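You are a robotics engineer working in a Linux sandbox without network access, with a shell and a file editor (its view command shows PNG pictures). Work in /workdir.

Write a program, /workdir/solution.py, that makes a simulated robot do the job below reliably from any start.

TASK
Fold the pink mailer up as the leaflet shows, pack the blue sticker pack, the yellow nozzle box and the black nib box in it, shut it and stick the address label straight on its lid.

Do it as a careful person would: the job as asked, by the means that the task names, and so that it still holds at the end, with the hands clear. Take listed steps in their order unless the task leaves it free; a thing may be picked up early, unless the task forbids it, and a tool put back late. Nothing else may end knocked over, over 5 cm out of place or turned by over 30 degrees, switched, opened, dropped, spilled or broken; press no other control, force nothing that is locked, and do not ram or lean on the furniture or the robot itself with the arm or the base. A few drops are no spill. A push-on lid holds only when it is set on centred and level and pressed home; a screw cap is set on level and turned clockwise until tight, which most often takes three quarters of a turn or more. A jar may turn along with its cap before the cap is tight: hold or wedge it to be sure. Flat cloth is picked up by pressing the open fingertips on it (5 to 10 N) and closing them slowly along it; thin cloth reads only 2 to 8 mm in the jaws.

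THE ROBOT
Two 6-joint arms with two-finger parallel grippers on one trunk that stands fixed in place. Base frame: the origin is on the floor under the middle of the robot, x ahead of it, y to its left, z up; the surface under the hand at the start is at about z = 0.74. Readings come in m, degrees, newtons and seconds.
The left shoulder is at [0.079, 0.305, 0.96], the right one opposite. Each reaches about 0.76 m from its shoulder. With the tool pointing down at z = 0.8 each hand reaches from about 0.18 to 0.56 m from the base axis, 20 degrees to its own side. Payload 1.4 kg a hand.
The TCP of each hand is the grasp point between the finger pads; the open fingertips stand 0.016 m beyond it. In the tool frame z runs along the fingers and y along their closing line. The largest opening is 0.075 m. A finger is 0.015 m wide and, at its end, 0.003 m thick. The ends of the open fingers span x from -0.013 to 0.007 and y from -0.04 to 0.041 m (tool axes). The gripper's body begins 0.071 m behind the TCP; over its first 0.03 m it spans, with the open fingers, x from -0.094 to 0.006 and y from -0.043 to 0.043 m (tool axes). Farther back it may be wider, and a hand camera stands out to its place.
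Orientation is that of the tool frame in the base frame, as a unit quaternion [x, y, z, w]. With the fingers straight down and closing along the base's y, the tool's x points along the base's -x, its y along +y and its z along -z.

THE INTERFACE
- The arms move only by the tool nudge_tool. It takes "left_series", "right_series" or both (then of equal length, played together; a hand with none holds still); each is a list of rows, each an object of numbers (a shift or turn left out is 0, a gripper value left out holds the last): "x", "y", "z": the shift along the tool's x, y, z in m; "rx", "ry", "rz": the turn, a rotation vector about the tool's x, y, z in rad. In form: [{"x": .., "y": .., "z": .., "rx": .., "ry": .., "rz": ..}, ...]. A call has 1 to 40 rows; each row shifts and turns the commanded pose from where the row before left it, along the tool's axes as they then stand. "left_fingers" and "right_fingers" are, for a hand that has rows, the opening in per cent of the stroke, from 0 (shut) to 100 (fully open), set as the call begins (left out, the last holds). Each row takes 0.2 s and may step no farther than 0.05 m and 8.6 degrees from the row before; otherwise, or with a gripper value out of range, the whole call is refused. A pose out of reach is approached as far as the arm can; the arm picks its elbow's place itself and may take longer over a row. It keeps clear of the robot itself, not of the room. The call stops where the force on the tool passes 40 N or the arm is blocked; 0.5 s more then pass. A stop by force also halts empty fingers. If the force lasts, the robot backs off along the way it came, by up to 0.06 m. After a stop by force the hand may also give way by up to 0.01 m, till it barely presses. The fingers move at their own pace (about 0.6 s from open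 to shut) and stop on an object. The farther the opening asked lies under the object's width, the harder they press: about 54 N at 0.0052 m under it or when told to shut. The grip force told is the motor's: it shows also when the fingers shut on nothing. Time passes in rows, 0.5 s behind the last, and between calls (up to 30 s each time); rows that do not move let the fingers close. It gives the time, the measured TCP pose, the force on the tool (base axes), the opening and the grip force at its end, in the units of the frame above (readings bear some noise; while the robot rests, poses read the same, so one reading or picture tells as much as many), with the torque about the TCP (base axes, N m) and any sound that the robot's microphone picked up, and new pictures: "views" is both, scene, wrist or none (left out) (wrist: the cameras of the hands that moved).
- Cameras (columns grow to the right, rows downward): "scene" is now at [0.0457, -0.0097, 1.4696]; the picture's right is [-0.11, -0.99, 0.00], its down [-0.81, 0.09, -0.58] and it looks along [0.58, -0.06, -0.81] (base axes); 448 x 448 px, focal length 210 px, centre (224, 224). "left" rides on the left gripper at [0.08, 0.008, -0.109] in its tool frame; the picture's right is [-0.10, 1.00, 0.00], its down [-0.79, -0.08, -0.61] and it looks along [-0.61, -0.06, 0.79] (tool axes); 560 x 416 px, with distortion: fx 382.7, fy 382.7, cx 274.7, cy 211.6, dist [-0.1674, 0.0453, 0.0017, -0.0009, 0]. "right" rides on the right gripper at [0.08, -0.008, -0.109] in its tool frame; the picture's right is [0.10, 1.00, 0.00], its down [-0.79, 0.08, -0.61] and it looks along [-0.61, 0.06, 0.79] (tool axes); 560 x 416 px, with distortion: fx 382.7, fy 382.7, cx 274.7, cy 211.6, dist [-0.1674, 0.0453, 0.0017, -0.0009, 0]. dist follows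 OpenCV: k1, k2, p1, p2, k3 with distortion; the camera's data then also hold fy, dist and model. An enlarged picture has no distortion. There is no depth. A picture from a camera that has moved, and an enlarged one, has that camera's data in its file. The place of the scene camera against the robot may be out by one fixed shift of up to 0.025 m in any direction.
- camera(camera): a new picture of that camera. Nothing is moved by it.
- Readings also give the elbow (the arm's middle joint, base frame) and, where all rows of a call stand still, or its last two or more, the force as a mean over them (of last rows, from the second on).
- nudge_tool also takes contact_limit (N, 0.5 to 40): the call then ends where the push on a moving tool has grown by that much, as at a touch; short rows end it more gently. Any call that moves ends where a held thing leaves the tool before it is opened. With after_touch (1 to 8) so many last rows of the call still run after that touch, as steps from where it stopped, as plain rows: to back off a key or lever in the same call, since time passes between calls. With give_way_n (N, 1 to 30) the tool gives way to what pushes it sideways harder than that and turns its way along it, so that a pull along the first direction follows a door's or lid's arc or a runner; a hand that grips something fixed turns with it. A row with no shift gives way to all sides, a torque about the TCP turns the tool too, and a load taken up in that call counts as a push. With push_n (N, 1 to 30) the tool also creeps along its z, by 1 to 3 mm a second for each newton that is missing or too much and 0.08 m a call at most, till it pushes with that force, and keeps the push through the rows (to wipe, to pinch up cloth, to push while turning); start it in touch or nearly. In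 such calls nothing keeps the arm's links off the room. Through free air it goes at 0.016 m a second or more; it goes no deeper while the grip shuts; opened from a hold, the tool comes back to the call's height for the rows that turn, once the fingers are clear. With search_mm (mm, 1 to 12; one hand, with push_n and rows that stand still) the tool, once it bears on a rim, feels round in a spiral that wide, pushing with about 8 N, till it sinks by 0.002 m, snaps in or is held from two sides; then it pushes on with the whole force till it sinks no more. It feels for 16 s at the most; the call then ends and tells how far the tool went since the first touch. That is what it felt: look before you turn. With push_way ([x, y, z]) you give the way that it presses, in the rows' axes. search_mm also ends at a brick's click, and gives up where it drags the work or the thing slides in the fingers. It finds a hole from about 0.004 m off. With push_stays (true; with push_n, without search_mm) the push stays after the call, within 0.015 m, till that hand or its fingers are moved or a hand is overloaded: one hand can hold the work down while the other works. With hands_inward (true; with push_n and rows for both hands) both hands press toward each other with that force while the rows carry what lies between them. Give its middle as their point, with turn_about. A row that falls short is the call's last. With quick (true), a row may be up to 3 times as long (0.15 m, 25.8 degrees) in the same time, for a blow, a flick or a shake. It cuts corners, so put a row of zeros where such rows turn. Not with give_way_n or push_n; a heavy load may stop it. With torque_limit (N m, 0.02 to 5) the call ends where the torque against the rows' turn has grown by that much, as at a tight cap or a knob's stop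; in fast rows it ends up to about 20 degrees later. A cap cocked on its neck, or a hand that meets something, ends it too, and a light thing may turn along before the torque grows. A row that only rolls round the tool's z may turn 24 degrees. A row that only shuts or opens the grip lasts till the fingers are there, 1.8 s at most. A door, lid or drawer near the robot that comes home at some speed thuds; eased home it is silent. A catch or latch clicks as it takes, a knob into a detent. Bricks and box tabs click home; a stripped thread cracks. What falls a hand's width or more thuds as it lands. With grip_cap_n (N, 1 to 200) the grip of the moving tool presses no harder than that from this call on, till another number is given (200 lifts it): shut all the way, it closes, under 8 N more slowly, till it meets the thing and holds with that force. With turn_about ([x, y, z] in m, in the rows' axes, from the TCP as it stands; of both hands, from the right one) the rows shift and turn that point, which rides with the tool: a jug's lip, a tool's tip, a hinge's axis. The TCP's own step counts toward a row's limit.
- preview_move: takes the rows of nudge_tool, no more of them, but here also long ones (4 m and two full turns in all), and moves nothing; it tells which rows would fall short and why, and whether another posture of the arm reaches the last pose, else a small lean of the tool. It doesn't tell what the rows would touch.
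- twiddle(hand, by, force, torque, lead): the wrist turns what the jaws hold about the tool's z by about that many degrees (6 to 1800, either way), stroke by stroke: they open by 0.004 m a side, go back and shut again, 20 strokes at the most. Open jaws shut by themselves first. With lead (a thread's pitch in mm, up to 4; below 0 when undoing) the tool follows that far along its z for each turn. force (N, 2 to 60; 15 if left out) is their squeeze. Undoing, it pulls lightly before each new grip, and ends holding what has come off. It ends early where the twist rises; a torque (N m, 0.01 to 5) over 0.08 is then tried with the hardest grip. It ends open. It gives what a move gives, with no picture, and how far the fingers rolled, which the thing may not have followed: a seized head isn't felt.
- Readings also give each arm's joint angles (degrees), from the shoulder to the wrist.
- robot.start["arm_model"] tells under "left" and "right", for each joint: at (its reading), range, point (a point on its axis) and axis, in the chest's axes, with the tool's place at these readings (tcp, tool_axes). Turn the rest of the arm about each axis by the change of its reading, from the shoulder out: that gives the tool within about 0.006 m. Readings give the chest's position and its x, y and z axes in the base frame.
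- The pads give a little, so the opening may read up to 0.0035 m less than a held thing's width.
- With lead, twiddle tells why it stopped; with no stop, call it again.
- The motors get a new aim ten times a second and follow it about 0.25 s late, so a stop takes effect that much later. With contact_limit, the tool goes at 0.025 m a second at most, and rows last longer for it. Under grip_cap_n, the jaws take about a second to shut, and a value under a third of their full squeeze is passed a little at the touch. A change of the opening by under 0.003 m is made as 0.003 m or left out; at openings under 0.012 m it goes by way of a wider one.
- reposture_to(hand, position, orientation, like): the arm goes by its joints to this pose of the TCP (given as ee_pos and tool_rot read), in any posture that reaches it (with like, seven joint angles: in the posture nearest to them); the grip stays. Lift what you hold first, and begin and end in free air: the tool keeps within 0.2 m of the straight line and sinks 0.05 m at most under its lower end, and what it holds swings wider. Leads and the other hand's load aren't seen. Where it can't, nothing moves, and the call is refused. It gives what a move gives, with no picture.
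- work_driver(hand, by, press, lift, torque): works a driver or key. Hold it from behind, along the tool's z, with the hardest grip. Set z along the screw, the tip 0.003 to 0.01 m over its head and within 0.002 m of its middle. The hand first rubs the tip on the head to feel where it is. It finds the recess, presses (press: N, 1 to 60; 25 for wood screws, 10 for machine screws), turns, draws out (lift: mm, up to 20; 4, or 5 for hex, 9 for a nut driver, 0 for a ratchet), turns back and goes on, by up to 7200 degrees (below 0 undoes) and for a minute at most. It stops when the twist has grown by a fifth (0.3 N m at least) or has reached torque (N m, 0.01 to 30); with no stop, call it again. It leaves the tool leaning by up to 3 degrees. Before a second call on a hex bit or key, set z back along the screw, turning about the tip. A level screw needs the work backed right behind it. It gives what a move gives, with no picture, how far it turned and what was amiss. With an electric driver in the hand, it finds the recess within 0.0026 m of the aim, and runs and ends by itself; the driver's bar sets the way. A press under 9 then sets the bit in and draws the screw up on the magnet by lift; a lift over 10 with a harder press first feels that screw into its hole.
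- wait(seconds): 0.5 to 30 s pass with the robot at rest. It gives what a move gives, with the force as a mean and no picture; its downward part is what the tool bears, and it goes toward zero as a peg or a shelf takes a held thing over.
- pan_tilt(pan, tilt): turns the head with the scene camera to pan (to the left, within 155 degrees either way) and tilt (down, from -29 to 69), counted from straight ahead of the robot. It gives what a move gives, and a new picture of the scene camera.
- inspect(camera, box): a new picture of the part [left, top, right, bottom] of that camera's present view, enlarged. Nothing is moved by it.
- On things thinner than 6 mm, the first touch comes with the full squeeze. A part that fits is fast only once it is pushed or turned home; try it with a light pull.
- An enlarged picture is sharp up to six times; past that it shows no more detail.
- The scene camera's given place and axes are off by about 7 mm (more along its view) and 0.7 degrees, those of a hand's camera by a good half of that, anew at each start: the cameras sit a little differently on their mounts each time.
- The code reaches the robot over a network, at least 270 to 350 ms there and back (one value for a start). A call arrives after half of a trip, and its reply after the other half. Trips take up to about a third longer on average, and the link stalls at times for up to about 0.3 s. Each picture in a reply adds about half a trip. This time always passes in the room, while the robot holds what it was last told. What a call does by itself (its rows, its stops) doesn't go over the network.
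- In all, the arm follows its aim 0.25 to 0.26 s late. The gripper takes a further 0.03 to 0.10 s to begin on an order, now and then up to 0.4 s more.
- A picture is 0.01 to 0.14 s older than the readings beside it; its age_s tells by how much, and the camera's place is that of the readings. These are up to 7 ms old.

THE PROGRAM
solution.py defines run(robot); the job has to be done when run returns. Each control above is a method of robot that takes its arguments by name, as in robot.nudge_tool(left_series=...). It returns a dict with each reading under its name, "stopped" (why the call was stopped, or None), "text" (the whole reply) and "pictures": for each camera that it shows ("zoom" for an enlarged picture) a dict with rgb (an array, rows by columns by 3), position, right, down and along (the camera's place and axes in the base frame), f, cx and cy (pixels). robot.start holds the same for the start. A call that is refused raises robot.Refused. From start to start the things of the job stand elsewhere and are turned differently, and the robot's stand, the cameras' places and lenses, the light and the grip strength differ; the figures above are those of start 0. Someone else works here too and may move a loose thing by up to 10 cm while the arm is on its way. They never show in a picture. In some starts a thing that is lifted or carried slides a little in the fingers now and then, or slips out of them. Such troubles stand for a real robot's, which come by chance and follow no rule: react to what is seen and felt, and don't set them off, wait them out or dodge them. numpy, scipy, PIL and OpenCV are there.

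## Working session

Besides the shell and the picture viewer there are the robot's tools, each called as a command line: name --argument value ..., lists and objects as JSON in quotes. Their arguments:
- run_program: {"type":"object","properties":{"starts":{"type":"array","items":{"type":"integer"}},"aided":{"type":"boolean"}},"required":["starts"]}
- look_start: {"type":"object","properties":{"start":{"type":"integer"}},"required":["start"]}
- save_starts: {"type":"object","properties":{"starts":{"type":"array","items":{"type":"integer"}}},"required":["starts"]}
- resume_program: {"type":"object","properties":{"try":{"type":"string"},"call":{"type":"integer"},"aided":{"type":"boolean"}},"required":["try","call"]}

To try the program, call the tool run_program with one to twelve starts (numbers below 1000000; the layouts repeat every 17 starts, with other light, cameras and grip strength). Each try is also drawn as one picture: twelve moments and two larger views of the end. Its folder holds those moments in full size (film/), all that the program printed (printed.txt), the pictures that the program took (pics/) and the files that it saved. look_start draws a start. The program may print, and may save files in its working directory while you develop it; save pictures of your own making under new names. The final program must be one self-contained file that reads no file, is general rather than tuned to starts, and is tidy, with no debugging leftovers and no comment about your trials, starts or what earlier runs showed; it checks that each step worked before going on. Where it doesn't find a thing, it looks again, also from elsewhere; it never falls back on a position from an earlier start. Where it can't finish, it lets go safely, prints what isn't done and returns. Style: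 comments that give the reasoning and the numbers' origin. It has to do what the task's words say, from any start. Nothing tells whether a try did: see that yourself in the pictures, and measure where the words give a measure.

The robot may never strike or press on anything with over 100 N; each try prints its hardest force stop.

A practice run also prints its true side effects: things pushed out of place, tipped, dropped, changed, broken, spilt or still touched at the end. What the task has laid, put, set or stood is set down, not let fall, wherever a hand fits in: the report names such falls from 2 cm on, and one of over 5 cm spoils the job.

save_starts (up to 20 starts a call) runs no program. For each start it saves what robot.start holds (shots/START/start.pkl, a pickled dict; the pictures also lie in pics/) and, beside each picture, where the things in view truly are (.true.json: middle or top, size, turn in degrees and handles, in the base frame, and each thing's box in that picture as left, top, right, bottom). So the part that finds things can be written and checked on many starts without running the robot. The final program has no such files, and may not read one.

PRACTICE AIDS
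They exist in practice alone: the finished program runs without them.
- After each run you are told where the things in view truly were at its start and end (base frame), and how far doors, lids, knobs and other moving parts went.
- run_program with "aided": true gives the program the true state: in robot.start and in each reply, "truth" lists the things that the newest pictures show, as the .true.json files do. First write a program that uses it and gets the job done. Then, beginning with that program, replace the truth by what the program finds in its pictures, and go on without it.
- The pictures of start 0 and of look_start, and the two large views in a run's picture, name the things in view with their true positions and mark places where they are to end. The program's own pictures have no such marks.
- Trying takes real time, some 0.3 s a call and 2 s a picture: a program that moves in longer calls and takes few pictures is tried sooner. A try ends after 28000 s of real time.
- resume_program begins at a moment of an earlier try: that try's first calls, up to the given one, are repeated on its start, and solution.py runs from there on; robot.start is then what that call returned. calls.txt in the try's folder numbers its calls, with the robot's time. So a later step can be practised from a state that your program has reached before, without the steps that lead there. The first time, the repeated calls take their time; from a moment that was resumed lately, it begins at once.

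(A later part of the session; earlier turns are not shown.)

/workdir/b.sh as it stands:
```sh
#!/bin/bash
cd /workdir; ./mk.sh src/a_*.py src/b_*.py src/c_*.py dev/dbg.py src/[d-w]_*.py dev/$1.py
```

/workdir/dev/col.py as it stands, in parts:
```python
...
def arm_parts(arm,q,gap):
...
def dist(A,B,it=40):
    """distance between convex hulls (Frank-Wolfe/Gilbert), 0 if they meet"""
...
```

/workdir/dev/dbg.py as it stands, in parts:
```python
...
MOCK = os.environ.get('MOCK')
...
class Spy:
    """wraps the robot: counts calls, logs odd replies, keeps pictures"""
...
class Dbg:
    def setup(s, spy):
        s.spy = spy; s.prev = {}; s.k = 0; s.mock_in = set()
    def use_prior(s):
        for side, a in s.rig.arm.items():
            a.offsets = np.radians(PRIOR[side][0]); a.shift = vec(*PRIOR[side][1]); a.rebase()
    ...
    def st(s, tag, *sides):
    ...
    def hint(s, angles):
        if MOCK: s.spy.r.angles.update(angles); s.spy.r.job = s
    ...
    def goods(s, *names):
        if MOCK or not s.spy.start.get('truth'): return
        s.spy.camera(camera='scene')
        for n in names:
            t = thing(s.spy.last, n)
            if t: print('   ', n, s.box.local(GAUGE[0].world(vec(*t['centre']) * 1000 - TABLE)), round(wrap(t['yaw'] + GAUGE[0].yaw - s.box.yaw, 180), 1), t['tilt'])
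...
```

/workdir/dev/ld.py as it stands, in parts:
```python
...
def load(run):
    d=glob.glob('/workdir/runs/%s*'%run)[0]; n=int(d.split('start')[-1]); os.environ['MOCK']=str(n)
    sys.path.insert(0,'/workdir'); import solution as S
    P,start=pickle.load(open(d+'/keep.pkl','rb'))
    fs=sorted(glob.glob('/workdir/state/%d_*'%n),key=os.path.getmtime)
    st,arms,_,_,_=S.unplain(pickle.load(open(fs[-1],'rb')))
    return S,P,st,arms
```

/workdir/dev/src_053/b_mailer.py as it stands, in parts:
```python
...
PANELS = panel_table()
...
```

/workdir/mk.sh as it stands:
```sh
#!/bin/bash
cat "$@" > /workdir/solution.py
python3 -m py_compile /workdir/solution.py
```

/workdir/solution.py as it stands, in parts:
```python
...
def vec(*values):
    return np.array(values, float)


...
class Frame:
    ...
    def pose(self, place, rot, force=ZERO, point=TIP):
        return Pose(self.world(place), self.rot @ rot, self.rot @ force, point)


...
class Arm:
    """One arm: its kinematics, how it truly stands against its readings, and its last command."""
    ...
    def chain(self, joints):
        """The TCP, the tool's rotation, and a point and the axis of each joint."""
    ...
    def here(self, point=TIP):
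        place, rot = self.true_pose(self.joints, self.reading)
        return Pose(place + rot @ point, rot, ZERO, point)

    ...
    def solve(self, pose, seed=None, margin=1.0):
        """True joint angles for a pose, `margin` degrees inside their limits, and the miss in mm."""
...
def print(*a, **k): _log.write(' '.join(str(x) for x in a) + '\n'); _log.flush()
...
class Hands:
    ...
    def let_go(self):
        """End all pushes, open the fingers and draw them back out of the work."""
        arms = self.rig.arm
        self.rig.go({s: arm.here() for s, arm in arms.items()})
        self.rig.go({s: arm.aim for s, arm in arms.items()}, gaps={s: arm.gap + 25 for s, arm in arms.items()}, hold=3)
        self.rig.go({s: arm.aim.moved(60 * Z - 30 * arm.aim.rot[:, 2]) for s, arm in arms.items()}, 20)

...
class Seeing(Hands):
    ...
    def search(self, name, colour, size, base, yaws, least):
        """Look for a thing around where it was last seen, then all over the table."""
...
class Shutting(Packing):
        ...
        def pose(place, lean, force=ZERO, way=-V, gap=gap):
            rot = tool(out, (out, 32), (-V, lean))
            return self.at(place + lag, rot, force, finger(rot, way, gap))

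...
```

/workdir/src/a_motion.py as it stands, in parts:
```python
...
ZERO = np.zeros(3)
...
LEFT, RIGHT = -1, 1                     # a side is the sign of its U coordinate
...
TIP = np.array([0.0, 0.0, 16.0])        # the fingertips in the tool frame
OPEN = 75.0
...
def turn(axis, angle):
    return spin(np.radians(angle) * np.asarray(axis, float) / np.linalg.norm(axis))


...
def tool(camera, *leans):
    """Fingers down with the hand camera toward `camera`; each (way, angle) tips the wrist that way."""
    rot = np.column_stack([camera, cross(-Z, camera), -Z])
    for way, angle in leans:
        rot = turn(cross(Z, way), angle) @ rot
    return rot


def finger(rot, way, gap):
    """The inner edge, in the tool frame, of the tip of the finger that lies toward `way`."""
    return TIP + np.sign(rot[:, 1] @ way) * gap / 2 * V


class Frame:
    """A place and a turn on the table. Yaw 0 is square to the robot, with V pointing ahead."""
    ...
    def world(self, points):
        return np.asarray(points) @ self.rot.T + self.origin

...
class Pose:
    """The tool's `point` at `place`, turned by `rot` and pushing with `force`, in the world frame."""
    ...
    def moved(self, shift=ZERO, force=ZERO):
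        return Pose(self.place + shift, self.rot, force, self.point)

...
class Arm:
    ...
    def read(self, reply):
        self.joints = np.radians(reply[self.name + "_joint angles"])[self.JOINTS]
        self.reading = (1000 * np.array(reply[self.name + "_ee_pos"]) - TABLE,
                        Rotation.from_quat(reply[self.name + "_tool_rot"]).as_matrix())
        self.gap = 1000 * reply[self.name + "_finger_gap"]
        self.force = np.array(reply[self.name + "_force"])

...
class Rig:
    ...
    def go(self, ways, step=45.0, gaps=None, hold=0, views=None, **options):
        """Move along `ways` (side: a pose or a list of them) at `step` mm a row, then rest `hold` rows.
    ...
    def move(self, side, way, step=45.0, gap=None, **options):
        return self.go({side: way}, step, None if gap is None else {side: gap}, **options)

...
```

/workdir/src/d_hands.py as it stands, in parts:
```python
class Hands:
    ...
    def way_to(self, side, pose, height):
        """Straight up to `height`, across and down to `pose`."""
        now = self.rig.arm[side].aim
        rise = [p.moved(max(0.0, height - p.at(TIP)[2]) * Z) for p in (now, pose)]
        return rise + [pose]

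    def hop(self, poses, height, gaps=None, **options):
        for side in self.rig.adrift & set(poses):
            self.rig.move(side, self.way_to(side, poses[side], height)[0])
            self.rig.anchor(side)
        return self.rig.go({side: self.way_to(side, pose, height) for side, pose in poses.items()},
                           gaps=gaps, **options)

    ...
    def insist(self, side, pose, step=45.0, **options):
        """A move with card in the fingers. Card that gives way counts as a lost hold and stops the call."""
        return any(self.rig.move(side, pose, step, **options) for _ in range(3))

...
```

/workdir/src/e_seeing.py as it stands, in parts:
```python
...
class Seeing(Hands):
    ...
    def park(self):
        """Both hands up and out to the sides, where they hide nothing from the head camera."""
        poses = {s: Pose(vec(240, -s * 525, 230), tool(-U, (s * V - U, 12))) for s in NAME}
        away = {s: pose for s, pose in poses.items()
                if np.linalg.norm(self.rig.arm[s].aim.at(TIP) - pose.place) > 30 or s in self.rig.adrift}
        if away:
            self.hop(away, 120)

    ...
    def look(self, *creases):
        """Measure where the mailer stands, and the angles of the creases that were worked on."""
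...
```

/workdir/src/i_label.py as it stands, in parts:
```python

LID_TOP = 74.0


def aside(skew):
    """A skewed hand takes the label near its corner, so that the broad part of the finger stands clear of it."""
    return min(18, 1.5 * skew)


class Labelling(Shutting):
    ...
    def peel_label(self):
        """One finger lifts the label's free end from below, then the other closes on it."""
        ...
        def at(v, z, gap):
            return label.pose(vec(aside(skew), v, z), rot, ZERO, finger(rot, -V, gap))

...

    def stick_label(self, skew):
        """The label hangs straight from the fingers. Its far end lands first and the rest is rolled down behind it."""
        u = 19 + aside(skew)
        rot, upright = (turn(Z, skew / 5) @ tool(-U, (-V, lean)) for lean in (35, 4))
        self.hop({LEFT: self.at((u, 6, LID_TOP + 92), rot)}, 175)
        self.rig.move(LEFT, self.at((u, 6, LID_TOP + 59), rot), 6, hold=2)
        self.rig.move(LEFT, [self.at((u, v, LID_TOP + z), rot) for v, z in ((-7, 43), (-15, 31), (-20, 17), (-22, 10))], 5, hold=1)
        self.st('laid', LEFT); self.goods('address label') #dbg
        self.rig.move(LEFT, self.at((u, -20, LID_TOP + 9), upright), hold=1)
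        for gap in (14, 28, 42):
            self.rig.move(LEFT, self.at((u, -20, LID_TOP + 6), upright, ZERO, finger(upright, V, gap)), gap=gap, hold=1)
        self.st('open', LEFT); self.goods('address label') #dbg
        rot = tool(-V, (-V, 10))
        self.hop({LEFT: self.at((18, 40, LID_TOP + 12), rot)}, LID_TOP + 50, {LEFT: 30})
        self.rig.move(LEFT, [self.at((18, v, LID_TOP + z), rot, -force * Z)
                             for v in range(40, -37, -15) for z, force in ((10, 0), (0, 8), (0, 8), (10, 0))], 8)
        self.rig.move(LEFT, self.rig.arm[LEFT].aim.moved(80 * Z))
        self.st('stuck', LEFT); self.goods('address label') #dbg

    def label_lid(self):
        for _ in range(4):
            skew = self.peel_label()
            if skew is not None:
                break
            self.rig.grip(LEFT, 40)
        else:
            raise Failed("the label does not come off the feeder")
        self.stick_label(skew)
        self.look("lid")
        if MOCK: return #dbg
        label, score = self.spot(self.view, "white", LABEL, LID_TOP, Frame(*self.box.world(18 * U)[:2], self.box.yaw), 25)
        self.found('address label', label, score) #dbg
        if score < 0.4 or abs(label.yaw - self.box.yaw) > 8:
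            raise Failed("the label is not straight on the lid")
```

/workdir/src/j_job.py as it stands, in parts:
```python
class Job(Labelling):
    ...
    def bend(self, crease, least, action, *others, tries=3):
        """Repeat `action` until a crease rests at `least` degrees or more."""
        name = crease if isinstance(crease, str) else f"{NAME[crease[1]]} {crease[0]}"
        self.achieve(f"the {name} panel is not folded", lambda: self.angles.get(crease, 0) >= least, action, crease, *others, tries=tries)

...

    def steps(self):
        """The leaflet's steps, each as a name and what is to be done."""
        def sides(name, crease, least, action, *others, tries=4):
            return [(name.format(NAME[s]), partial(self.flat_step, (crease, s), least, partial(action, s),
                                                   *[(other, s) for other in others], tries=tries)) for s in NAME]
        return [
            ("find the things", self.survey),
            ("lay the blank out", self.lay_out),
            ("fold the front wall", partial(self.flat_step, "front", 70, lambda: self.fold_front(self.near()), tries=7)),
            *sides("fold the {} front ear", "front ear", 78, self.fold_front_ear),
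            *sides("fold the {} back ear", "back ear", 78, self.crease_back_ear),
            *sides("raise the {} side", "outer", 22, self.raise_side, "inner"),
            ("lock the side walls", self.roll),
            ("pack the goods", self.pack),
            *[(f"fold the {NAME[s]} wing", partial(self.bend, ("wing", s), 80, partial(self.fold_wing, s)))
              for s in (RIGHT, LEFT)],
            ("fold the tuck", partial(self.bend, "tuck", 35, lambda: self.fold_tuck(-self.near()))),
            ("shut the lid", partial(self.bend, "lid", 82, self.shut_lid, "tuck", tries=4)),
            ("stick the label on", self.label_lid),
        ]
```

View /tmp/a.png

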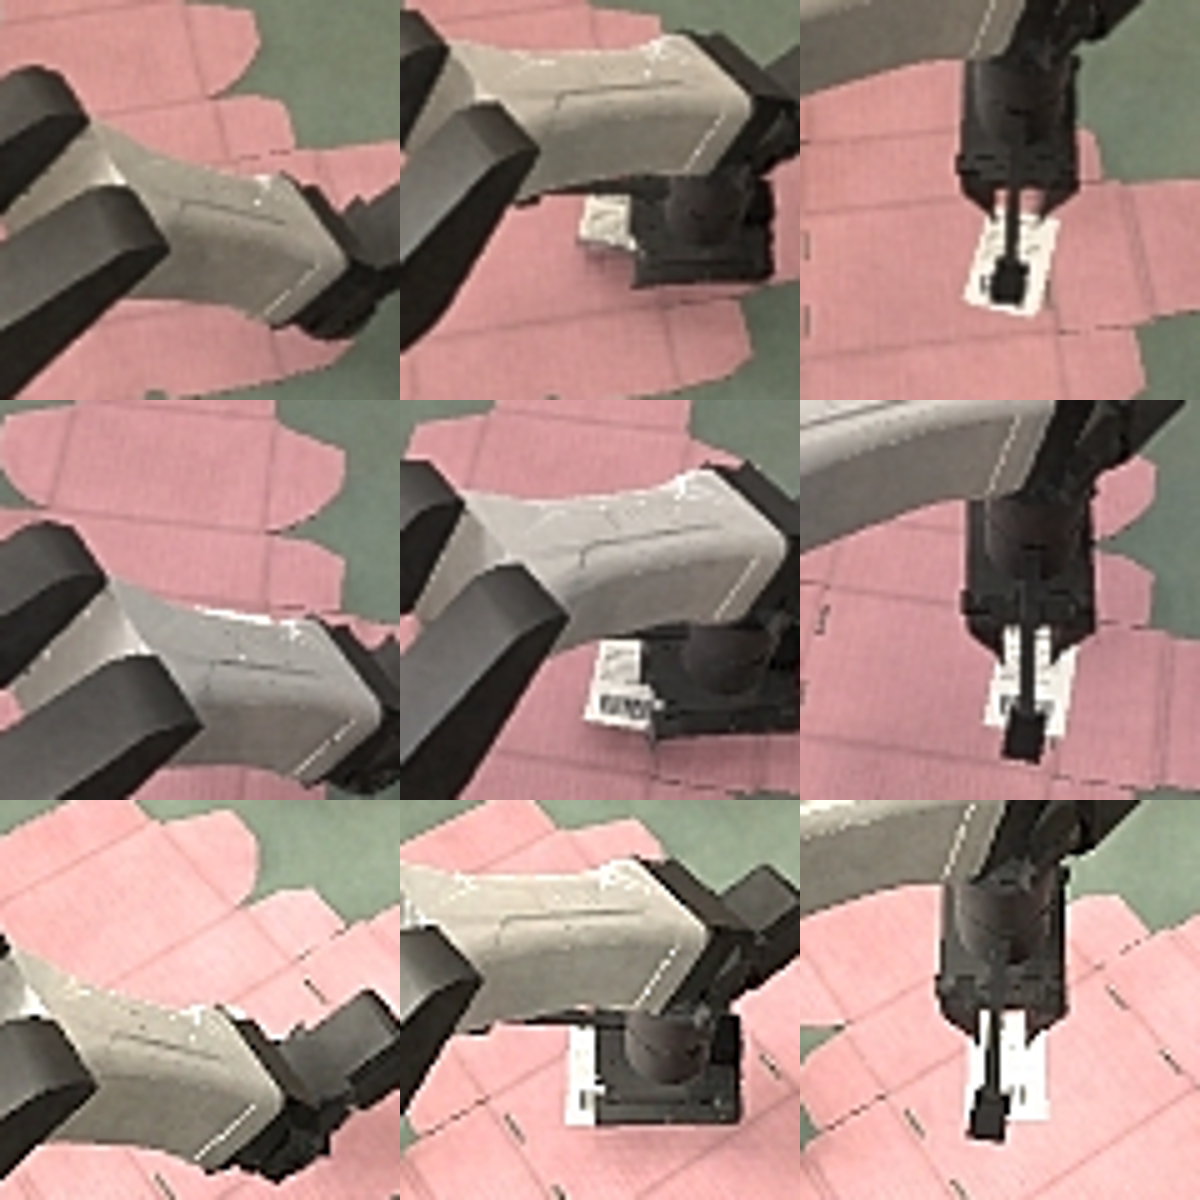

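```bash
cd /workdir && python3 - <<'E'
f='src/i_label.py'
s=open(f).read(); i=s.index("    def stick_label("); j=s.index("    def label_lid")
s=s[:i]+'''    def stick_label(self, skew):
        """The label hangs straight from the fingers. Its far end lands first and the rest is rolled down behind it."""
        # A label that was taken askew keeps three quarters of the skew in the fingers.
        rot, thumb = turn(Z, 0.77 * skew) @ tool(-U, (-V, 35)), tool(U, (U, 35), (V, 14))

        def holding(v, z, gap=0):
            return self.at((LABEL_U + aside(skew), v, LID_TOP + z), rot, ZERO, finger(rot, -V, gap))

        def dab(v, z, force=0, u=LABEL_U):
            return self.at((u, v, LID_TOP + z), thumb, -force * Z, TIP + 6 * U)
        self.rig.go({LEFT: self.way_to(LEFT, holding(6, 92), 175), RIGHT: [dab(50, 80, 0, 220)] * 3}, gaps={RIGHT: 0})
        self.rig.move(LEFT, holding(6, 59), 6, hold=2)
        self.rig.move(LEFT, [holding(v, z) for v, z in ((-7, 43), (-15, 31), (-20, 17), (-22, 10))], 5, hold=1)
        self.st('laid', LEFT); self.goods('address label') #dbg
        # The glue holds on to the lower finger with some 5 N, so the other hand keeps label and box down meanwhile.
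        self.rig.move(RIGHT, [dab(45, 35, 0, 80), dab(30, 12)], 30)
        self.rig.move(RIGHT, [dab(30, 0), dab(30, 0, 12)], 6, hold=1)
        self.st('held', LEFT, RIGHT); self.goods('address label') #dbg
        self.rig.move(LEFT, holding(-23, 11, 16), gap=16, hold=2)
        self.insist(LEFT, holding(-70, 12, 16), 5)
        self.st('open', LEFT, RIGHT); self.goods('address label') #dbg
        self.rig.move(LEFT, [holding(-75, 50, 16), self.at((-200, -50, 190), rot)], 25)
        self.st('left', RIGHT); self.goods('address label') #dbg
        self.rig.move(RIGHT, [dab(30, 0), dab(30, 10)] + [dab(v, z, force) for v in range(15, -38, -13)
                                                          for z, force in ((10, 0), (0, 8), (0, 8), (10, 0))], 8)
        self.rig.move(RIGHT, dab(-37, 90))
        self.st('stuck', RIGHT); self.goods('address label') #dbg

'''+s[j:]
s=s.replace("LID_TOP = 74.0\n","LID_TOP = 74.0\nLABEL_U = 18.0                          # the leaflet shows the label this far right of the lid's middle\n").replace("self.box.world(18 * U)","self.box.world(LABEL_U * U)")
open(f,'w').write(s)
E
cat dev/mock.py | head -80; cat dev/mockall.sh
```

```text
# offline check of solution.py: reach, joint margins, hand-hand / hand-mailer / table distances
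import sys,os,pickle,numpy as np
sys.path.insert(0,'/workdir/dev'); sys.path.insert(0,'/workdir')
os.environ['MOCK']=sys.argv[1]
import solution as S, col
from scipy.spatial.transform import Rotation as Rot
class FK:
    def __init__(s,a): s.a=a
    def fk(s,q,full): p,R,P,A=s.a.chain(q); return (p+s.a.shift)/1000,R,(P+s.a.shift)/1000,A
TRUNK=[col.cyl((0,0,-700),(0,0,700),45),col.box((-50,140),(-420,420),(140,162))]
class Mock:
    class Refused(Exception): pass
    def __init__(s):
        s.start=pickle.load(open(f'/workdir/shots/{int(sys.argv[1])%17}/start.pkl','rb')); s.start['truth']=[]; s.angles={}; s.job=None; s.last=dict(s.start,pictures={},text=''); s.reset(); s.t=0; s.gap={-1:75,1:75}; s.buf=[]
    def reset(s): s.m={}
    def note(s,k,v,w):
        if v<s.m.get(k,(1e9,))[0]: s.m[k]=(v,w)
    def nudge_tool(s,**k):
        rig=s.job.rig; cur=dict(getattr(s,'q',{sd:a.seed for sd,a in rig.arm.items()})); n=0
        for sd,a in rig.arm.items():
            if a.name+'_fingers' in k: s.gap[sd]=k[a.name+'_fingers']*.75
            n=max(n,len(k.get(a.name+'_series',[])))
        s.t+=0.2*n+0.85; moving={b[0] for b in s.buf}
        sl={n:s.job.box.world(v) for n,v in S.slabs(s.angles).items()}
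        for i,(sd,q,miss) in enumerate(s.buf):
            cur[sd]=q; a=rig.arm[sd]; qq=q-a.offsets; mg=np.degrees(np.minimum(qq-a.low,a.high-qq)); s.note('joint',mg.min(),f'{a.name[0]}{mg.argmin()+1}'); s.note('-miss',-miss,a.name[0])
            if (i+1)%len(moving): continue
            P={d:col.arm_parts(FK(rig.arm[d]),cur[d],s.gap[d]) for d in cur}
            def near(k,A,B,lab):
                for x,u in A.items():
                    for y,v in B.items():
                        if (np.maximum(u.min(0)-v.max(0),v.min(0)-u.max(0))).max()<45: s.note(k,col.dist(u,v),f'{lab}{x}/{y}')
            near('arms',P[-1],P[1],'')
            for d in moving:
                big={x:v for x,v in P[d].items() if x[0]!='f' or x=='fore'}; h=S.NAME[d][0]+':'
                near('card',big,sl,h); near('plates',{x:v for x,v in P[d].items() if x in('f+b','f-b')},sl,h)
                near('trunk',{x:v for x,v in P[d].items() if x!='upper'},dict(enumerate(TRUNK)),h)
                for x,v in P[d].items():
                    if x not in('f+a','f-a'): s.note('table',v[:,2].min(),h+x)
        s.buf=[]; s.q=cur
        for sd,a in rig.arm.items():
            q=cur[sd]-a.offsets; p,R=a.chain(q)[:2]; s.last[a.name+'_ee_pos']=(p+S.TABLE)/1000; s.last[a.name+'_tool_rot']=Rot.from_matrix(R).as_quat()
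            s.last[a.name+'_joint angles']=np.insert(np.degrees(q),2,0); s.last[a.name+'_finger_gap']=max(s.gap[sd],2.5)/1000
        s.last['t']=s.t; return dict(s.last)
    def preview_move(s,**k): return {'text':'every row is in reach'}
    def reposture_to(s,**k): return dict(s.last)
    def wait(s,seconds): s.t+=seconds; return dict(s.last)
    def report(s,tag):
        lim={'joint':5,'-miss':-.5,'arms':42,'card':10,'plates':1,'trunk':25,'table':8}
        if os.environ.get('Q'): lim={'joint':-5,'-miss':-3,'arms':33,'card':-1 if tag!='look' else 5,'plates':-1 if tag!='look' else 1,'trunk':20,'table':8}
        o=[f'{k}={v:.0f}({w})' for k,(v,w) in s.m.items() if v<lim[k]]
        if o and o!=getattr(s,'o',0): print(' ',tag,*o)
        s.o=o
        s.reset()
M=Mock(); order=S.Arm.order
def spy(self,pose):
    r=order(self,pose); M.buf.append((-1 if self.name=='left' else 1,self.seed,self.miss)); return r
S.Arm.order=spy
if len(sys.argv)>2: S.MOCK_BOX=[float(x) for x in sys.argv[2].split(',')]
S.run(M); print('time',round(M.t))
for a in "0 366,-52,0" "1 366,2,0" "2 366,-70,-4" "3 366,-40,0" "4 406,-10,0" "5 366,-82,0" "6 366,-178,-8" "7 366,-112,0" "8 366,-76,0" "9 370,-76,0" "10 366,-52,-4" "11 366,56,4" "12 366,-4,-4" "13 366,-28,0" "14 366,2,0" "15 366,-94,0" "16 366,-142,0"; do echo $a; done | xargs -P2 -L1 bash -c 'Q=1 python3 dev/mock.py $0 $1 > /tmp/mock_$0.txt 2>&1'
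for n in $(seq 0 16); do echo "-- $n: $(awk '/^  /{printf "[%s]%s;",h,$0; next} /FAILED|Error/{print} {h=$(NF-1)" "$NF}' /tmp/mock_$n.txt)"; done
```

```bash
cd /workdir && ./b.sh x5 && python3 dev/mock.py 10 366,-52,-4 2>&1 | sed -n '/pack the goods/,$p' | tail -32 & cd /workdir; sleep 1; python3 dev/mock.py 1 366,2,0 2>&1 | sed -n '/stick the label/,$p'; wait
```

```text
pack the goods
  down card=8(r:plate/front)
fold the right wing
  lid held plates=0(l:f+b/lid)
  swept card=8(r:plate/tuck) plates=0(l:f+b/lid)
  clamped card=7(r:plate/tuck) plates=0(r:f+b/lid)
  wing card=7(r:plate/tuck)
fold the left wing
  lid held plates=0(r:f+b/lid)
  swept card=8(l:plate/tuck) plates=0(r:f+b/lid)
  clamped card=7(l:plate/tuck) plates=0(r:f+b/lid)
  wing card=7(l:plate/tuck)
fold the tuck
  50 plates=0(l:f+b/tuck)
shut the lid
  ready joint=4(l4) plates=0(l:f-b/back)
  ((-59, 112, 18, 5), array([-0.,  0.,  0.])) plates=0(l:f-b/back)
  released joint=4(l4)
stick the label on
   soft [ 18.  -18.7  88.4] -18.70820393249937 88.41267819554184 2.5 [-1.1  0.5  0.5] 0.0
   hard [ 18.  -18.7  88.4] 2.5 [-1.1  0.5  0.5] 0.0
  laid joint=1(r4) -miss=-30(r)
  held joint=1(r4) -miss=-2(r) arms=20(l4/fore)
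  open arms=15(l4/fore)
  left arms=4(m5/fore)
time 643
stick the label on
   soft [  0.  -21.9  86.8] -21.882917236212553 86.8298245314679 2.5 [-1.5 -0.8 -0.3] 0.0
   hard [  0.  -21.9  86.8] 2.5 [-1.5 -0.8 -0.3] 0.0
  laid joint=1(r4) -miss=-30(r)
  held joint=1(r4) -miss=-2(r) arms=27(m5/fore)
  open arms=19(m5/fore)
  left arms=21(m5/fore)
time 641
```

```bash
cd /workdir && cat > dev/x7.py <<'E'
class DJob(Job,Dbg):
    def __init__(s,robot):
        spy=Spy(robot); s.setup(spy); Job.__init__(s,spy); s.hint({})
        if MOCK: s.use_prior(); s.box=Frame(*MOCK_BOX); s.find_mailer=s.park
def run(robot):
    s=DJob(robot); s.park(); s.angles={key: 90.0 for key in PANELS if key != "floor"}; s.hint(s.angles)
    s.stick_label(s.peel_label()); s.look()
E
for t in "(U, 50), (V, 0)" "(U, 50), (V, 8)" "(U, 58), (V, 5)"; do sed -i "s/tool(U, (U, [0-9]*), (V, [0-9]*))/tool(U, $t)/" src/i_label.py; ./b.sh x7; echo $t; python3 dev/mock.py 10 410,0,0 | grep -v -E 'soft|hard|time'; python3 dev/mock.py 0 410,-30,0 | grep -v -E 'soft|hard|time'; done
```

```text
(U, 50), (V, 0)
  peeled joint=4(l4)
  held arms=8(m5/fore)
  open arms=0(m5/fore)
  left arms=4(m5/fore)
  held arms=18(plate/plate)
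  open arms=13(f+b/plate)
  left arms=21(m5/fore)
(U, 50), (V, 8)
  peeled joint=4(l4)
  laid joint=4(r4)
  held arms=20(m5/fore)
  open arms=11(m5/fore)
  left arms=10(m5/fore)
  laid joint=1(r4) -miss=-12(r)
  held arms=32(m5/fore)
  open arms=24(f+b/plate)
  left arms=32(m5/fore)
(U, 58), (V, 5)
  peeled joint=4(l4)
  held arms=3(m5/fore)
  open arms=0(m5/fore)
  left arms=6(m5/fore)
  laid joint=1(r4) -miss=-15(r)
  held arms=28(plate/plate)
  open arms=21(f+b/plate)
  left arms=32(m5/fore)
```

```bash
cd /workdir && sed -n 1,60p dev/col.py
```

```text
# offline collision model: convex point sets per link
import numpy as np
from scipy.spatial import ConvexHull
def cyl(a,b,r,n=10):
    a=np.array(a,float);b=np.array(b,float);d=b-a;d/=np.linalg.norm(d)
    e=np.cross(d,[0.3,0.5,0.81]);e/=np.linalg.norm(e);f=np.cross(d,e);t=np.arange(n)*2*np.pi/n
    c=r*(np.cos(t)[:,None]*e+np.sin(t)[:,None]*f); return np.r_[a+c,b+c]
def box(x,y,z): return np.array([(a,b,c) for a in x for b in y for c in z],float)
def hand_parts(gap):
    P={}
    for s,n in((1,'f+'),(-1,'f-')):
        g=gap/2
        P[n+'a']=np.array([(x,s*y,z) for x,t,z in[(6,2,16),(-5,2,16),(6,6,-12),(-32,4,-12)] for y in(g,g+t)],float)
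        P[n+'b']=np.array([(x,s*y,z) for x,t,z in[(6,6,-12),(-32,4,-12),(6,21,-50),(-70,12,-42),(-94,10,-52),(6,26,-72),(-94,26,-72)] for y in(g,g+t)],float)
    P['plate']=box((-94,6),(-44,44),(-71,-92))
    P['motor']=cyl((-44.5,0,-92),(-44.5,0,-135),30)
    P['cam']=box((72,106),(-22,22),(-138,-103)); P['stalk']=cyl((-20,0,-124),(85,0,-120),5,6)
    return P
def arm_parts(arm,q,gap):
    p,R,P,A=arm.fk(q,True); out={k:p*1000+v@R.T for k,v in hand_parts(gap).items()}
    P=P*1000; z=R[:,2]; c5=p*1000+R@np.array([-44.5,0,-166]); a5=(P[4]-c5); a5/=np.linalg.norm(a5)
    out['m6']=cyl(c5+32*z,c5-30*z,31)
    out['m5']=cyl(c5+30*a5,c5+92*a5,31)
    out['l4']=np.r_[cyl(c5+35*a5,c5+75*a5,28),cyl(P[3]-32*A[3],P[3]+32*A[3],32)]
    out['fore']=cyl(P[3],P[2]+(P[3]-P[2])*0.15,38)
    out['upper']=cyl(P[1],P[2],42)
    return out
def dist(A,B,it=40):
    """distance between convex hulls (Frank-Wolfe/Gilbert), 0 if they meet"""
    x=A.mean(0)-B.mean(0); lo=-1e9
    for _ in range(it):
        n=np.linalg.norm(x)
        if n<0.3: return 0.
        s=A[np.argmin(A@x)]-B[np.argmax(B@x)]; lo=max(lo,s@x/n)
        if n-lo<0.5 or lo>60: break
        d=s-x; x=x+d*min(1,-(x@d)/(d@d))
    return max(lo,0.)
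```

```bash
cd /workdir && cat > dev/cs.py <<'E'
import pickle,sys,os,numpy as np
os.environ['MOCK']='0'; sys.path.insert(0,'/workdir'); sys.path.insert(0,'/workdir/dev')
from solution import *
import col
start=pickle.load(open('shots/0/start.pkl','rb')); L=Arm(start,LEFT); R=Arm(start,RIGHT)
class FK:
    def __init__(s,a): s.a=a
    def fk(s,q,full): p,R,P,A=s.a.chain(q); return p/1000,R,P/1000,A
def clear(A,B):
    b=(99,'')
    for x,u in A.items():
        for y,v in B.items():
            if (np.maximum(u.min(0)-v.max(0),v.min(0)-u.max(0))).max()<60: b=min(b,(col.dist(u,v),x+'/'+y))
    return b
for by in (0,-30):
  box=Frame(410,by,0); Ls=[]
  for skew in (0,16):
    rot=turn(Z,.77*skew)@tool(-U,(-V,35))
    for v in (-22,-65):
        q,m=L.solve(box.pose(vec(18+aside(skew),v,85),rot,ZERO,finger(rot,-V,16)),L.home); Ls.append(col.arm_parts(FK(L),q,16))
  res=[]
  for cam in (0,-20,-40,-60,20,40):
    for a in (15,25,35,45,55):
        for b in (0,8,16,24):
            rot=tool(turn(Z,cam)@U,(U,a),(V,b)); q,m=R.solve(box.pose(vec(30,32,74),rot),R.home,2)
            if m>1: continue
            P=col.arm_parts(FK(R),q,0); c=[clear(l,P) for l in Ls]; res.append((round(min(c)[0]),cam,a,b,min(c)[1],[round(x[0]) for x in c],np.degrees(q[3:]).round()))
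  for r in sorted(res,key=lambda r:-r[0])[:6]: print(by,r)
E
python3 dev/cs.py
```

```text
0 (23, 0, 35, 16, 'l4/fore', [30, 53, 23, 44], array([ 58.,  52., -59.]))
0 (23, 20, 35, 16, 'l4/fore', [26, 55, 23, 46], array([ 55.,  52., -78.]))
0 (22, 20, 45, 24, 'm5/fore', [39, 61, 22, 46], array([ 58.,  40., -79.]))
0 (21, 0, 45, 16, 'f+b/plate', [37, 61, 21, 50], array([ 47.,  43., -58.]))
0 (21, -20, 45, 16, 'm5/fore', [39, 61, 21, 46], array([ 50.,  43., -39.]))
0 (19, -20, 35, 8, 'f+b/plate', [29, 56, 19, 47], array([ 47.,  55., -39.]))
-30 (26, -20, 45, 16, 'm5/fore', [39, 59, 26, 43], array([ 52.,  43., -45.]))
-30 (26, 20, 45, 24, 'm5/fore', [38, 57, 26, 42], array([ 61.,  40., -84.]))
-30 (22, 0, 45, 24, 'm5/fore', [36, 46, 22, 32], array([ 64.,  40., -65.]))
-30 (22, 20, 35, 16, 'l4/fore', [26, 57, 22, 43], array([ 56.,  52., -83.]))
-30 (21, 0, 35, 16, 'l4/fore', [31, 53, 21, 36], array([ 59.,  52., -63.]))
-30 (21, 0, 45, 16, 'f+b/plate', [37, 60, 21, 51], array([ 50.,  43., -63.]))
```

```bash
cd /workdir && python3 - <<'E'
f='src/i_label.py'
s=open(f).read(); i=s.index("    def stick_label("); j=s.index("    def label_lid")
s=s[:i]+'''    def stick_label(self, skew):
        """The label hangs straight from the fingers. Its far end lands first and the rest is rolled down behind it."""
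        def holding(v, z, lean, gap=0):
            # A label that was taken askew keeps three quarters of the skew in the fingers.
            rot = turn(Z, 0.77 * skew) @ tool(-U, (-V, lean))
            return self.at((LABEL_U + aside(skew), v, LID_TOP + z), rot, ZERO, finger(rot, -V, gap))

        def dab(v, z, force=0):
            return self.at((LABEL_U, v, LID_TOP + z), tool(-U, (-V, 5)), -force * Z)
        self.hop({LEFT: holding(6, 92, 35)}, 175)
        self.rig.move(LEFT, holding(6, 59, 35), 6, hold=2)
        self.rig.move(LEFT, [holding(v, z, 35) for v, z in ((-7, 43), (-15, 31), (-20, 17), (-22, 10))], 5, hold=1)
        self.st('laid', LEFT); self.goods('address label') #dbg
        # The glue holds on to the near finger with some 5 N. So the far finger
        # steps forward and pins label and box down before the near one pulls free.
        for gap, lean in ((0, 8), (14, 4), (28, 0), (40, -4)):
            self.rig.move(LEFT, holding(-17, 11, lean, gap), gap=gap, hold=1)
        pinned, ahead = holding(-14, 10, -15, 40), self.box.rot @ V
        place = pinned.at(finger(pinned.rot, ahead, 40))
        for gap in (40, 52, 64, OPEN):
            self.rig.move(LEFT, Pose(place, pinned.rot, -10 * Z, finger(pinned.rot, ahead, gap)), 5, gap=gap, hold=1)
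            self.st('pinned', LEFT) #dbg
        self.goods('address label') #dbg
        self.rig.move(LEFT, [self.rig.arm[LEFT].aim.moved(), dab(10, 50)], 20)
        self.rig.move(LEFT, dab(36, 40), gap=0, hold=1)
        self.st('open', LEFT); self.goods('address label') #dbg
        self.rig.move(LEFT, [dab(v, z, force) for v in range(36, -37, -12) for z, force in ((10, 0), (0, 8), (10, 0))], 8)
        self.rig.move(LEFT, dab(-36, 90))
        self.st('stuck', LEFT); self.goods('address label') #dbg

'''+s[j:]
open(f,'w').write(s)
E
./b.sh x7;  python3 dev/mock.py 10 410,0,0 | grep -v -E 'soft|hard|time'; python3 dev/mock.py 0 410,-30,0 | grep -v -E 'soft|hard|time'
```

```text
  peeled joint=4(l4)
  pinned joint=2(l4) -miss=-69(l)
  pinned -miss=-71(l)
  pinned -miss=-73(l)
  pinned -miss=-76(l)
  open joint=1(l4) -miss=-76(l)
  stuck joint=2(l4)
  pinned joint=1(l4) -miss=-51(l)
  pinned joint=1(l4) -miss=-50(l)
  pinned joint=1(l4) -miss=-49(l)
  stuck joint=1(l4) -miss=-16(l)
  look joint=1(l4) -miss=-11(l)
```

```bash
cd /workdir && cat > /tmp/a.py <<'E'
import pickle,sys,os,numpy as np
os.environ['MOCK']='0'; sys.path.insert(0,'/workdir')
from solution import *
start=pickle.load(open('shots/0/start.pkl','rb')); L=Arm(start,LEFT)
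print(np.degrees(L.low),np.degrees(L.high))
for x,y in ((410,0),(380,0),(410,60)):
 for z in (14,85,130):
  o=[]
  for lean in (35,15,4,-5,-15):
    q,m=L.solve(Frame(x,y,0).pose(vec(18,-15,z),tool(-U,(-V,lean))),L.home,0); o.append('%s %.0f'%(np.degrees(q[2:5]).round(),m))
  print(x,y,z,*o,sep=' | ')
E
python3 /tmp/a.py; grep -n "MOCK_BOX\|self.box" dev/x7.py src/i_label.py | head
```

```text
[-148.  -88.    2.  -88.    2. -118.] [173. 118. 175.  88. 178. 118.]
410 0 14 [ 98.  14. 119.] 0 [ 80.  39. 102.] 0 [66. 53. 93.] 0 [50. 67. 86.] 0 [24. 86. 80.] 29
410 0 85 [ 95.  26. 119.] 0 [ 75.  50. 102.] 0 [59. 65. 93.] 0 [40. 80. 86.] 0 [ 8. 88. 80.] 31
410 0 130 [ 91.  35. 119.] 0 [ 68.  59. 102.] 0 [50. 75. 93.] 0 [18. 88. 86.] 47 [ 3. 88. 80.] 64
380 0 14 [102.  14. 120.] 0 [ 87.  36. 102.] 0 [75. 49. 93.] 0 [62. 61. 86.] 0 [42. 77. 79.] 0
380 0 85 [ 99.  26. 120.] 0 [ 82.  48. 102.] 0 [69. 61. 93.] 0 [55. 73. 86.] 0 [29. 88. 79.] 21
380 0 130 [ 95.  35. 120.] 0 [ 76.  57. 102.] 0 [62. 70. 93.] 0 [46. 83. 86.] 0 [12. 88. 79.] 39
410 60 14 [114.   4. 117.] 0 [ 97.  29. 101.] 0 [85. 44. 93.] 0 [72. 56. 87.] 0 [54. 72. 81.] 0
410 60 85 [111.  17. 117.] 0 [ 92.  42. 101.] 0 [79. 56. 93.] 0 [66. 68. 87.] 0 [46. 85. 81.] 0
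410 60 130 [107.  26. 117.] 0 [ 87.  51. 101.] 0 [73. 65. 93.] 0 [59. 77. 87.] 0 [33. 88. 81.] 47
dev/x7.py:4:        if MOCK: s.use_prior(); s.box=Frame(*MOCK_BOX); s.find_mailer=s.park
src/i_label.py:82:        pinned, ahead = holding(-14, 10, -15, 40), self.box.rot @ V
src/i_label.py:106:        label, score = self.spot(self.view, "white", LABEL, LID_TOP, Frame(*self.box.world(LABEL_U * U)[:2], self.box.yaw), 25)
src/i_label.py:108:        if score < 0.4 or abs(label.yaw - self.box.yaw) > 8:
```

```bash
cd /workdir && python3 - <<'E'
s=open('dev/cs.py').read()
s=s.replace("for v in (-22,-65):\n        q,m=L.solve(box.pose(vec(18+aside(skew),v,85),rot,ZERO,finger(rot,-V,16)),L.home); Ls.append(col.arm_parts(FK(L),q,16))",
"for v,lean,gap in ((-22,35,0),(-70,35,16)):\n        rot=turn(Z,.77*skew)@tool(-U,(-V,lean)); q,m=L.solve(box.pose(vec(18+aside(skew),v,85),rot,ZERO,finger(rot,-V,gap)),L.home); Ls.append(col.arm_parts(FK(L),q,gap))")
s=s.replace("vec(30,32,74)","vec(80,45,74)").replace("(0,-20,-40,-60,20,40)","(0,-25,25)").replace("(0,8,16,24)","(8,16,24)").replace("(15,25,35,45,55)","(25,35,45)")
open('dev/cs.py','w').write(s)
E
python3 dev/cs.py; for r in 18 60; do sed -n '/^skew/,$p' runs/065_start$r/log.txt; done;  sed -n '/peeled/,$p' runs/061_start7/log.txt runs/063_start60/log.txt | grep -A8 peeled
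```

```text
0 (45, -25, 45, 16, 'm5/fore', [61, 63, 45, 57], array([ 58.,  43., -44.]))
0 (43, 0, 45, 16, 'plate/plate', [61, 64, 43, 64], array([ 55.,  43., -68.]))
0 (42, 0, 35, 16, 'm5/fore', [61, 63, 42, 57], array([ 63.,  52., -67.]))
0 (41, 0, 45, 24, 'm5/fore', [69, 60, 41, 45], array([ 69.,  41., -69.]))
0 (38, -25, 45, 8, 'plate/plate', [61, 67, 38, 65], array([ 45.,  45., -43.]))
0 (38, 25, 45, 24, 'plate/plate', [55, 64, 38, 60], array([ 66.,  41., -94.]))
-30 (43, 0, 35, 16, 'plate/plate', [60, 60, 43, 47], array([ 64.,  52., -71.]))
-30 (43, 0, 45, 16, 'plate/plate', [61, 64, 43, 59], array([ 59.,  43., -73.]))
-30 (42, -25, 45, 16, 'm5/fore', [63, 60, 42, 45], array([ 62.,  43., -49.]))
-30 (38, -25, 45, 8, 'plate/plate', [61, 63, 38, 61], array([ 48.,  45., -49.]))
-30 (38, 25, 45, 24, 'plate/plate', [55, 61, 38, 49], array([ 69.,  41., -99.]))
-30 (36, 25, 35, 24, 'm5/upper', [57, 51, 39, 36], array([ 75.,  50., -97.]))
skew 0
[46]laid l(19,-19,17.8)F(-2,-1,6)g0  |-80,-83 y-23 t0
    address label [15.1  9.  16. ] -0.2 1
[51]open l(19,-15,12.3)F(4,5,1)g42  |-83,-90 y-24 t0
    address label [16.3 -7.   3. ] -1.2 0
[56]stuck l(18,-35,92.4)F(-4,-3,-1)g30  |-83,-89 y-24 t0
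    address label [15.3 -7.   3. ] -1.2 0
skew 0
[43]laid l(18,-19,17.8)F(-0,-1,6)g1  |15,7 y25 t0
    address label [17.1  9.7 15. ] -0.8 0
[48]open l(20,-12,11.7)F(4,5,2)g41  |16,-2 y25 t0
    address label [17.2 -4.3  3. ] -0.8 0
[53]stuck l(18,-35,92.0)F(1,2,-2)g30  |16,-1 y25 t0
    address label [17.2 -4.3  3. ] -0.8 0
[315]peeled l(-290,-11,173.1)F(1,-1,-3)g0  |1,-2 y-0 t0
    address label [-286.2    4.9  149. ] 6.7 60
    [316] addr [392. 256.] 17 s0.00 
[319]laid l(22,-23,86.3)F(-1,1,2)g0 
    address label [23.8  8.3 84. ] -0.3 2
[324]open l(21,-23,78.2)F(3,3,-1)g42 
    address label [25.8 -3.7 73. ] -2.3 1
[329]stuck l(17,-38,162.8)F(-4,-3,-2)g30 
    address label [25.8 -3.7 72. ] -2.3 2
--
[297]peeled l(-349,-79,177.8)F(-1,2,-1)g0 
    address label [-344.9  -63.8  159. ] -16.4 56
    [298] addr [372. 353.] -23 s0.05 
[301]laid l(19,-22,103.9)F(0,1,1)g0 
    address label [19.3  2.7 96. ] -3.4 27
[306]open l(19,-20,99.0)F(3,4,0)g42 
    address label [ 17.1 -23.4  92. ] -3.4 35
[311]stuck l(15,-38,180.7)F(-2,-1,-2)g30 
    address label [ 15.  -22.4  72. ] -4.4 2
```

```bash
cd /workdir && python3 - <<'E'
f='src/i_label.py'
s=open(f).read(); i=s.index("    def stick_label("); j=s.index("    def label_lid")
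s=s[:i]+'''    def stick_label(self, skew):
        """The label hangs straight from the fingers. Its far end lands first and the rest is rolled down behind it."""
        # A label that was taken askew keeps three quarters of the skew in the fingers.
        rot, thumb = turn(Z, 0.77 * skew) @ tool(-U, (-V, 35)), tool(turn(Z, -20) @ U, (U, 43), (V, 15))

        def holding(v, z, gap=0):
            return self.at((LABEL_U + aside(skew), v, LID_TOP + z), rot, ZERO, finger(rot, -V, gap))

        def dab(v, z, force=0, u=LABEL_U):
            return self.at((u, v, LID_TOP + z), thumb, -force * Z, TIP + 6 * U)
        self.rig.go({LEFT: self.way_to(LEFT, holding(6, 92), 175), RIGHT: [dab(30, 60, 0, 200)] * 3}, gaps={RIGHT: 0})
        self.rig.move(LEFT, holding(6, 59), 6, hold=2)
        self.rig.move(LEFT, [holding(v, z) for v, z in ((-7, 43), (-15, 31), (-20, 17), (-22, 10))], 5, hold=1)
        self.st('laid', LEFT); self.goods('address label') #dbg
        # The glue clings to the lower finger, so the other hand keeps the lid down and the box in place meanwhile.
        self.rig.move(RIGHT, [dab(45, 30, 0, 110), dab(45, 12, 0, 82)], 30)
        self.rig.move(RIGHT, [dab(45, 0, 0, 82), dab(45, 0, 14, 82)], 6, hold=1)
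        self.st('held', LEFT, RIGHT); self.goods('address label') #dbg
        self.rig.move(LEFT, holding(-23, 11, 16), gap=16, hold=2)
        self.insist(LEFT, holding(-70, 12, 16), 5)
        self.st('open', LEFT, RIGHT); self.goods('address label') #dbg
        self.rig.move(LEFT, [holding(-75, 50, 16), self.at((-200, -50, 190), rot)], 25)
        self.st('left', RIGHT); self.goods('address label') #dbg
        self.rig.move(RIGHT, [dab(45, 0, 0, 82), dab(45, 12, 0, 82)]
                      + [dab(v, z, force) for v in range(36, -37, -12) for z, force in ((10, 0), (0, 9), (10, 0))], 8)
        self.rig.move(RIGHT, dab(-36, 70))
        self.st('stuck', RIGHT); self.goods('address label') #dbg

'''+s[j:]
open(f,'w').write(s)
E
./b.sh x7;  python3 dev/mock.py 10 410,0,0 | grep -v -E 'soft|hard|time'; python3 dev/mock.py 0 410,-30,0 | grep -v -E 'soft|hard|time'; ./b.sh x5;  Q=1 python3 dev/mock.py 1 366,2,0
```

```text
  peeled joint=4(l4)
  laid joint=3(r4)
  held arms=41(m5/fore)
  open arms=36(m5/fore)
  left arms=25(m5/upper)
  laid joint=1(r4) -miss=-12(r)
  held joint=3(r4)
  left arms=41(m5/upper)
find the things
lay the blank out
station (array([ 200., -650.]), array([1000.,  650.])) [366.   2.   0.] 0.0
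longer 0.0 0.0
fold the front wall
fold the left front ear
fold the right front ear
fold the left back ear
fold the right back ear
raise the left side
raise the right side
lock the side walls
pack the goods
  held trunk=8(r:cam/1)
fold the right wing
fold the left wing
fold the tuck
shut the lid
stick the label on
   soft [  0.  -21.9  86.8] -21.882917236212553 86.8298245314679 2.5 [-1.5 -0.8 -0.3] 0.0
   hard [  0.  -21.9  86.8] 2.5 [-1.5 -0.8 -0.3] 0.0
time 644
```

```bash
cd /workdir && sed -i 's/RIGHT: \[dab(30, 60, 0, 200)\]/RIGHT: [dab(0, 55, 0, 200)]/; s/holding(-70, 12, 16), 5)/holding(-62, 12, 16), 5)/; s/\[holding(-75, 50, 16), self.at((-200, -50, 190), rot)\]/[holding(-62, 35, 16), self.at((-200, -30, 170), rot)]/' src/i_label.py; grep -n "MOCK\|mock_\|hint\|self.st(\|print(" src/*.py | grep -v '#dbg'
```

```text
src/e_seeing.py:93:        self.table = find_table(self.scene) if not MOCK else (vec(200, -650), vec(1000, 650))
src/f_fold.py:95:            arm.lengthen(np.clip(arm.here().place[2] - 2.3, -4, 4) if not MOCK else 0)
src/f_fold.py:142:        if pinched or MOCK:
src/f_fold.py:143:            point = finger(rot, V, arm.gap if not MOCK else 62)
src/f_fold.py:269:            return "click" in self.rig.heard or MOCK and self.mock_click
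src/f_fold.py:281:            if self.felt(side) @ out < 103 or MOCK:
src/g_pack.py:61:        seen, score = self.spot(*self.hand_views(), name.split()[0], size, base, thing, 25) if not MOCK else (thing, 1)
src/g_pack.py:71:        held = abs(self.rig.grip(RIGHT, 0, hold=4, grip_cap_n=25) - width) < 6 or MOCK
src/g_pack.py:78:            held = arm.gap > width - 6 or MOCK
src/i_label.py:36:            frame, score = self.spot(*self.hand_views(), "white", LABEL, FEEDER, label, 20) if not MOCK else (label, 1.0 * (self.rig.arm[LEFT].gap > 9))
src/j_job.py:15:                                    [self.places[name] for name in GOODS]) if not MOCK else Frame(*MOCK_BOX)
```

```bash
cd /workdir && cat > src/0_doc.txt <<'E'
"""Fold the pink mailer as the leaflet shows, pack the three goods in it, shut it and label its lid.

The cameras first measure the flat blank, and with it the errors of the arms' readings. Every crease is
then folded past its goal, since card springs back, and a picture checks each step before the next begins.
"""
E
cat > src/z_run.py <<'E'


def run(robot):
    job = Job(robot)
    steps = job.steps()
    for number, (_, step) in enumerate(steps):
        try:
            step()
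        except (Failed, robot.Refused) as trouble:
            print(f"Stopped: {trouble}. Not done: {', '.join(name for name, _ in steps[number:])}.")
            with suppress(robot.Refused):
                job.give_up()
            return
    print("The mailer is folded, packed, shut and labelled.")
E
python3 - <<'E'
def sub(f,a,b):
    s=open(f).read(); assert s.count(a)==1,(f,a,s.count(a)); open(f,'w').write(s.replace(a,b))
sub('src/j_job.py','''    def steps(self):''','''    def shut(self):
        self.bend("lid", 82, self.shut_lid, "tuck", tries=4)

    def give_up(self):
        """Set down what is being carried, let go and clear the work."""
        arm = self.rig.arm[RIGHT]
        if arm.gap > 30 and self.rig.reply["right_gripper_force"] > 5:
            self.rig.move(RIGHT, arm.here().moved((5 - arm.here().place[2]) * Z), 10, contact_limit=10)
        self.let_go()
        self.park()

    def steps(self):''')
sub('src/j_job.py','''partial(self.bend, "lid", 82, self.shut_lid, "tuck", tries=4)),
            ("stick the label on", self.label_lid),''','''self.shut),
            ("stick the label on", self.label_lid),
            ("see that the lid has stayed shut", self.shut),''')
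E
cat > final.py <<'E'
# builds the clean, self-contained solution.py
import re,glob,py_compile
s=open('src/0_doc.txt').read()+''.join(open(f).read() for f in sorted(glob.glob('src/[a-z]_*.py')))
s=''.join(l for l in s.splitlines(True) if '#dbg' not in l)
for a in (' or MOCK and self.mock_click',' or MOCK',' if not MOCK else (vec(200, -650), vec(1000, 650))',' if not MOCK else 0',' if not MOCK else 62',' if not MOCK else (thing, 1)',
          ' if not MOCK else (label, 1.0 * (self.rig.arm[LEFT].gap > 9))',' if not MOCK else Frame(*MOCK_BOX)'): s=s.replace(a,'')
assert not re.search(r'MOCK|mock|\.hint\(|\.st\(|self\.found|self\.goods\(|self\.seen\(',s)
open('solution.py','w').write(s); py_compile.compile('solution.py',doraise=True)
print(len(s.splitlines()),'lines; long:',sum(len(l)>120 for l in s.splitlines()))
E
python3 final.py; python3 -m pyflakes solution.py 2>&1 | head; ./b.sh x5
```

```text
1648 lines; long: 43
python3.13: No module named pyflakes
```

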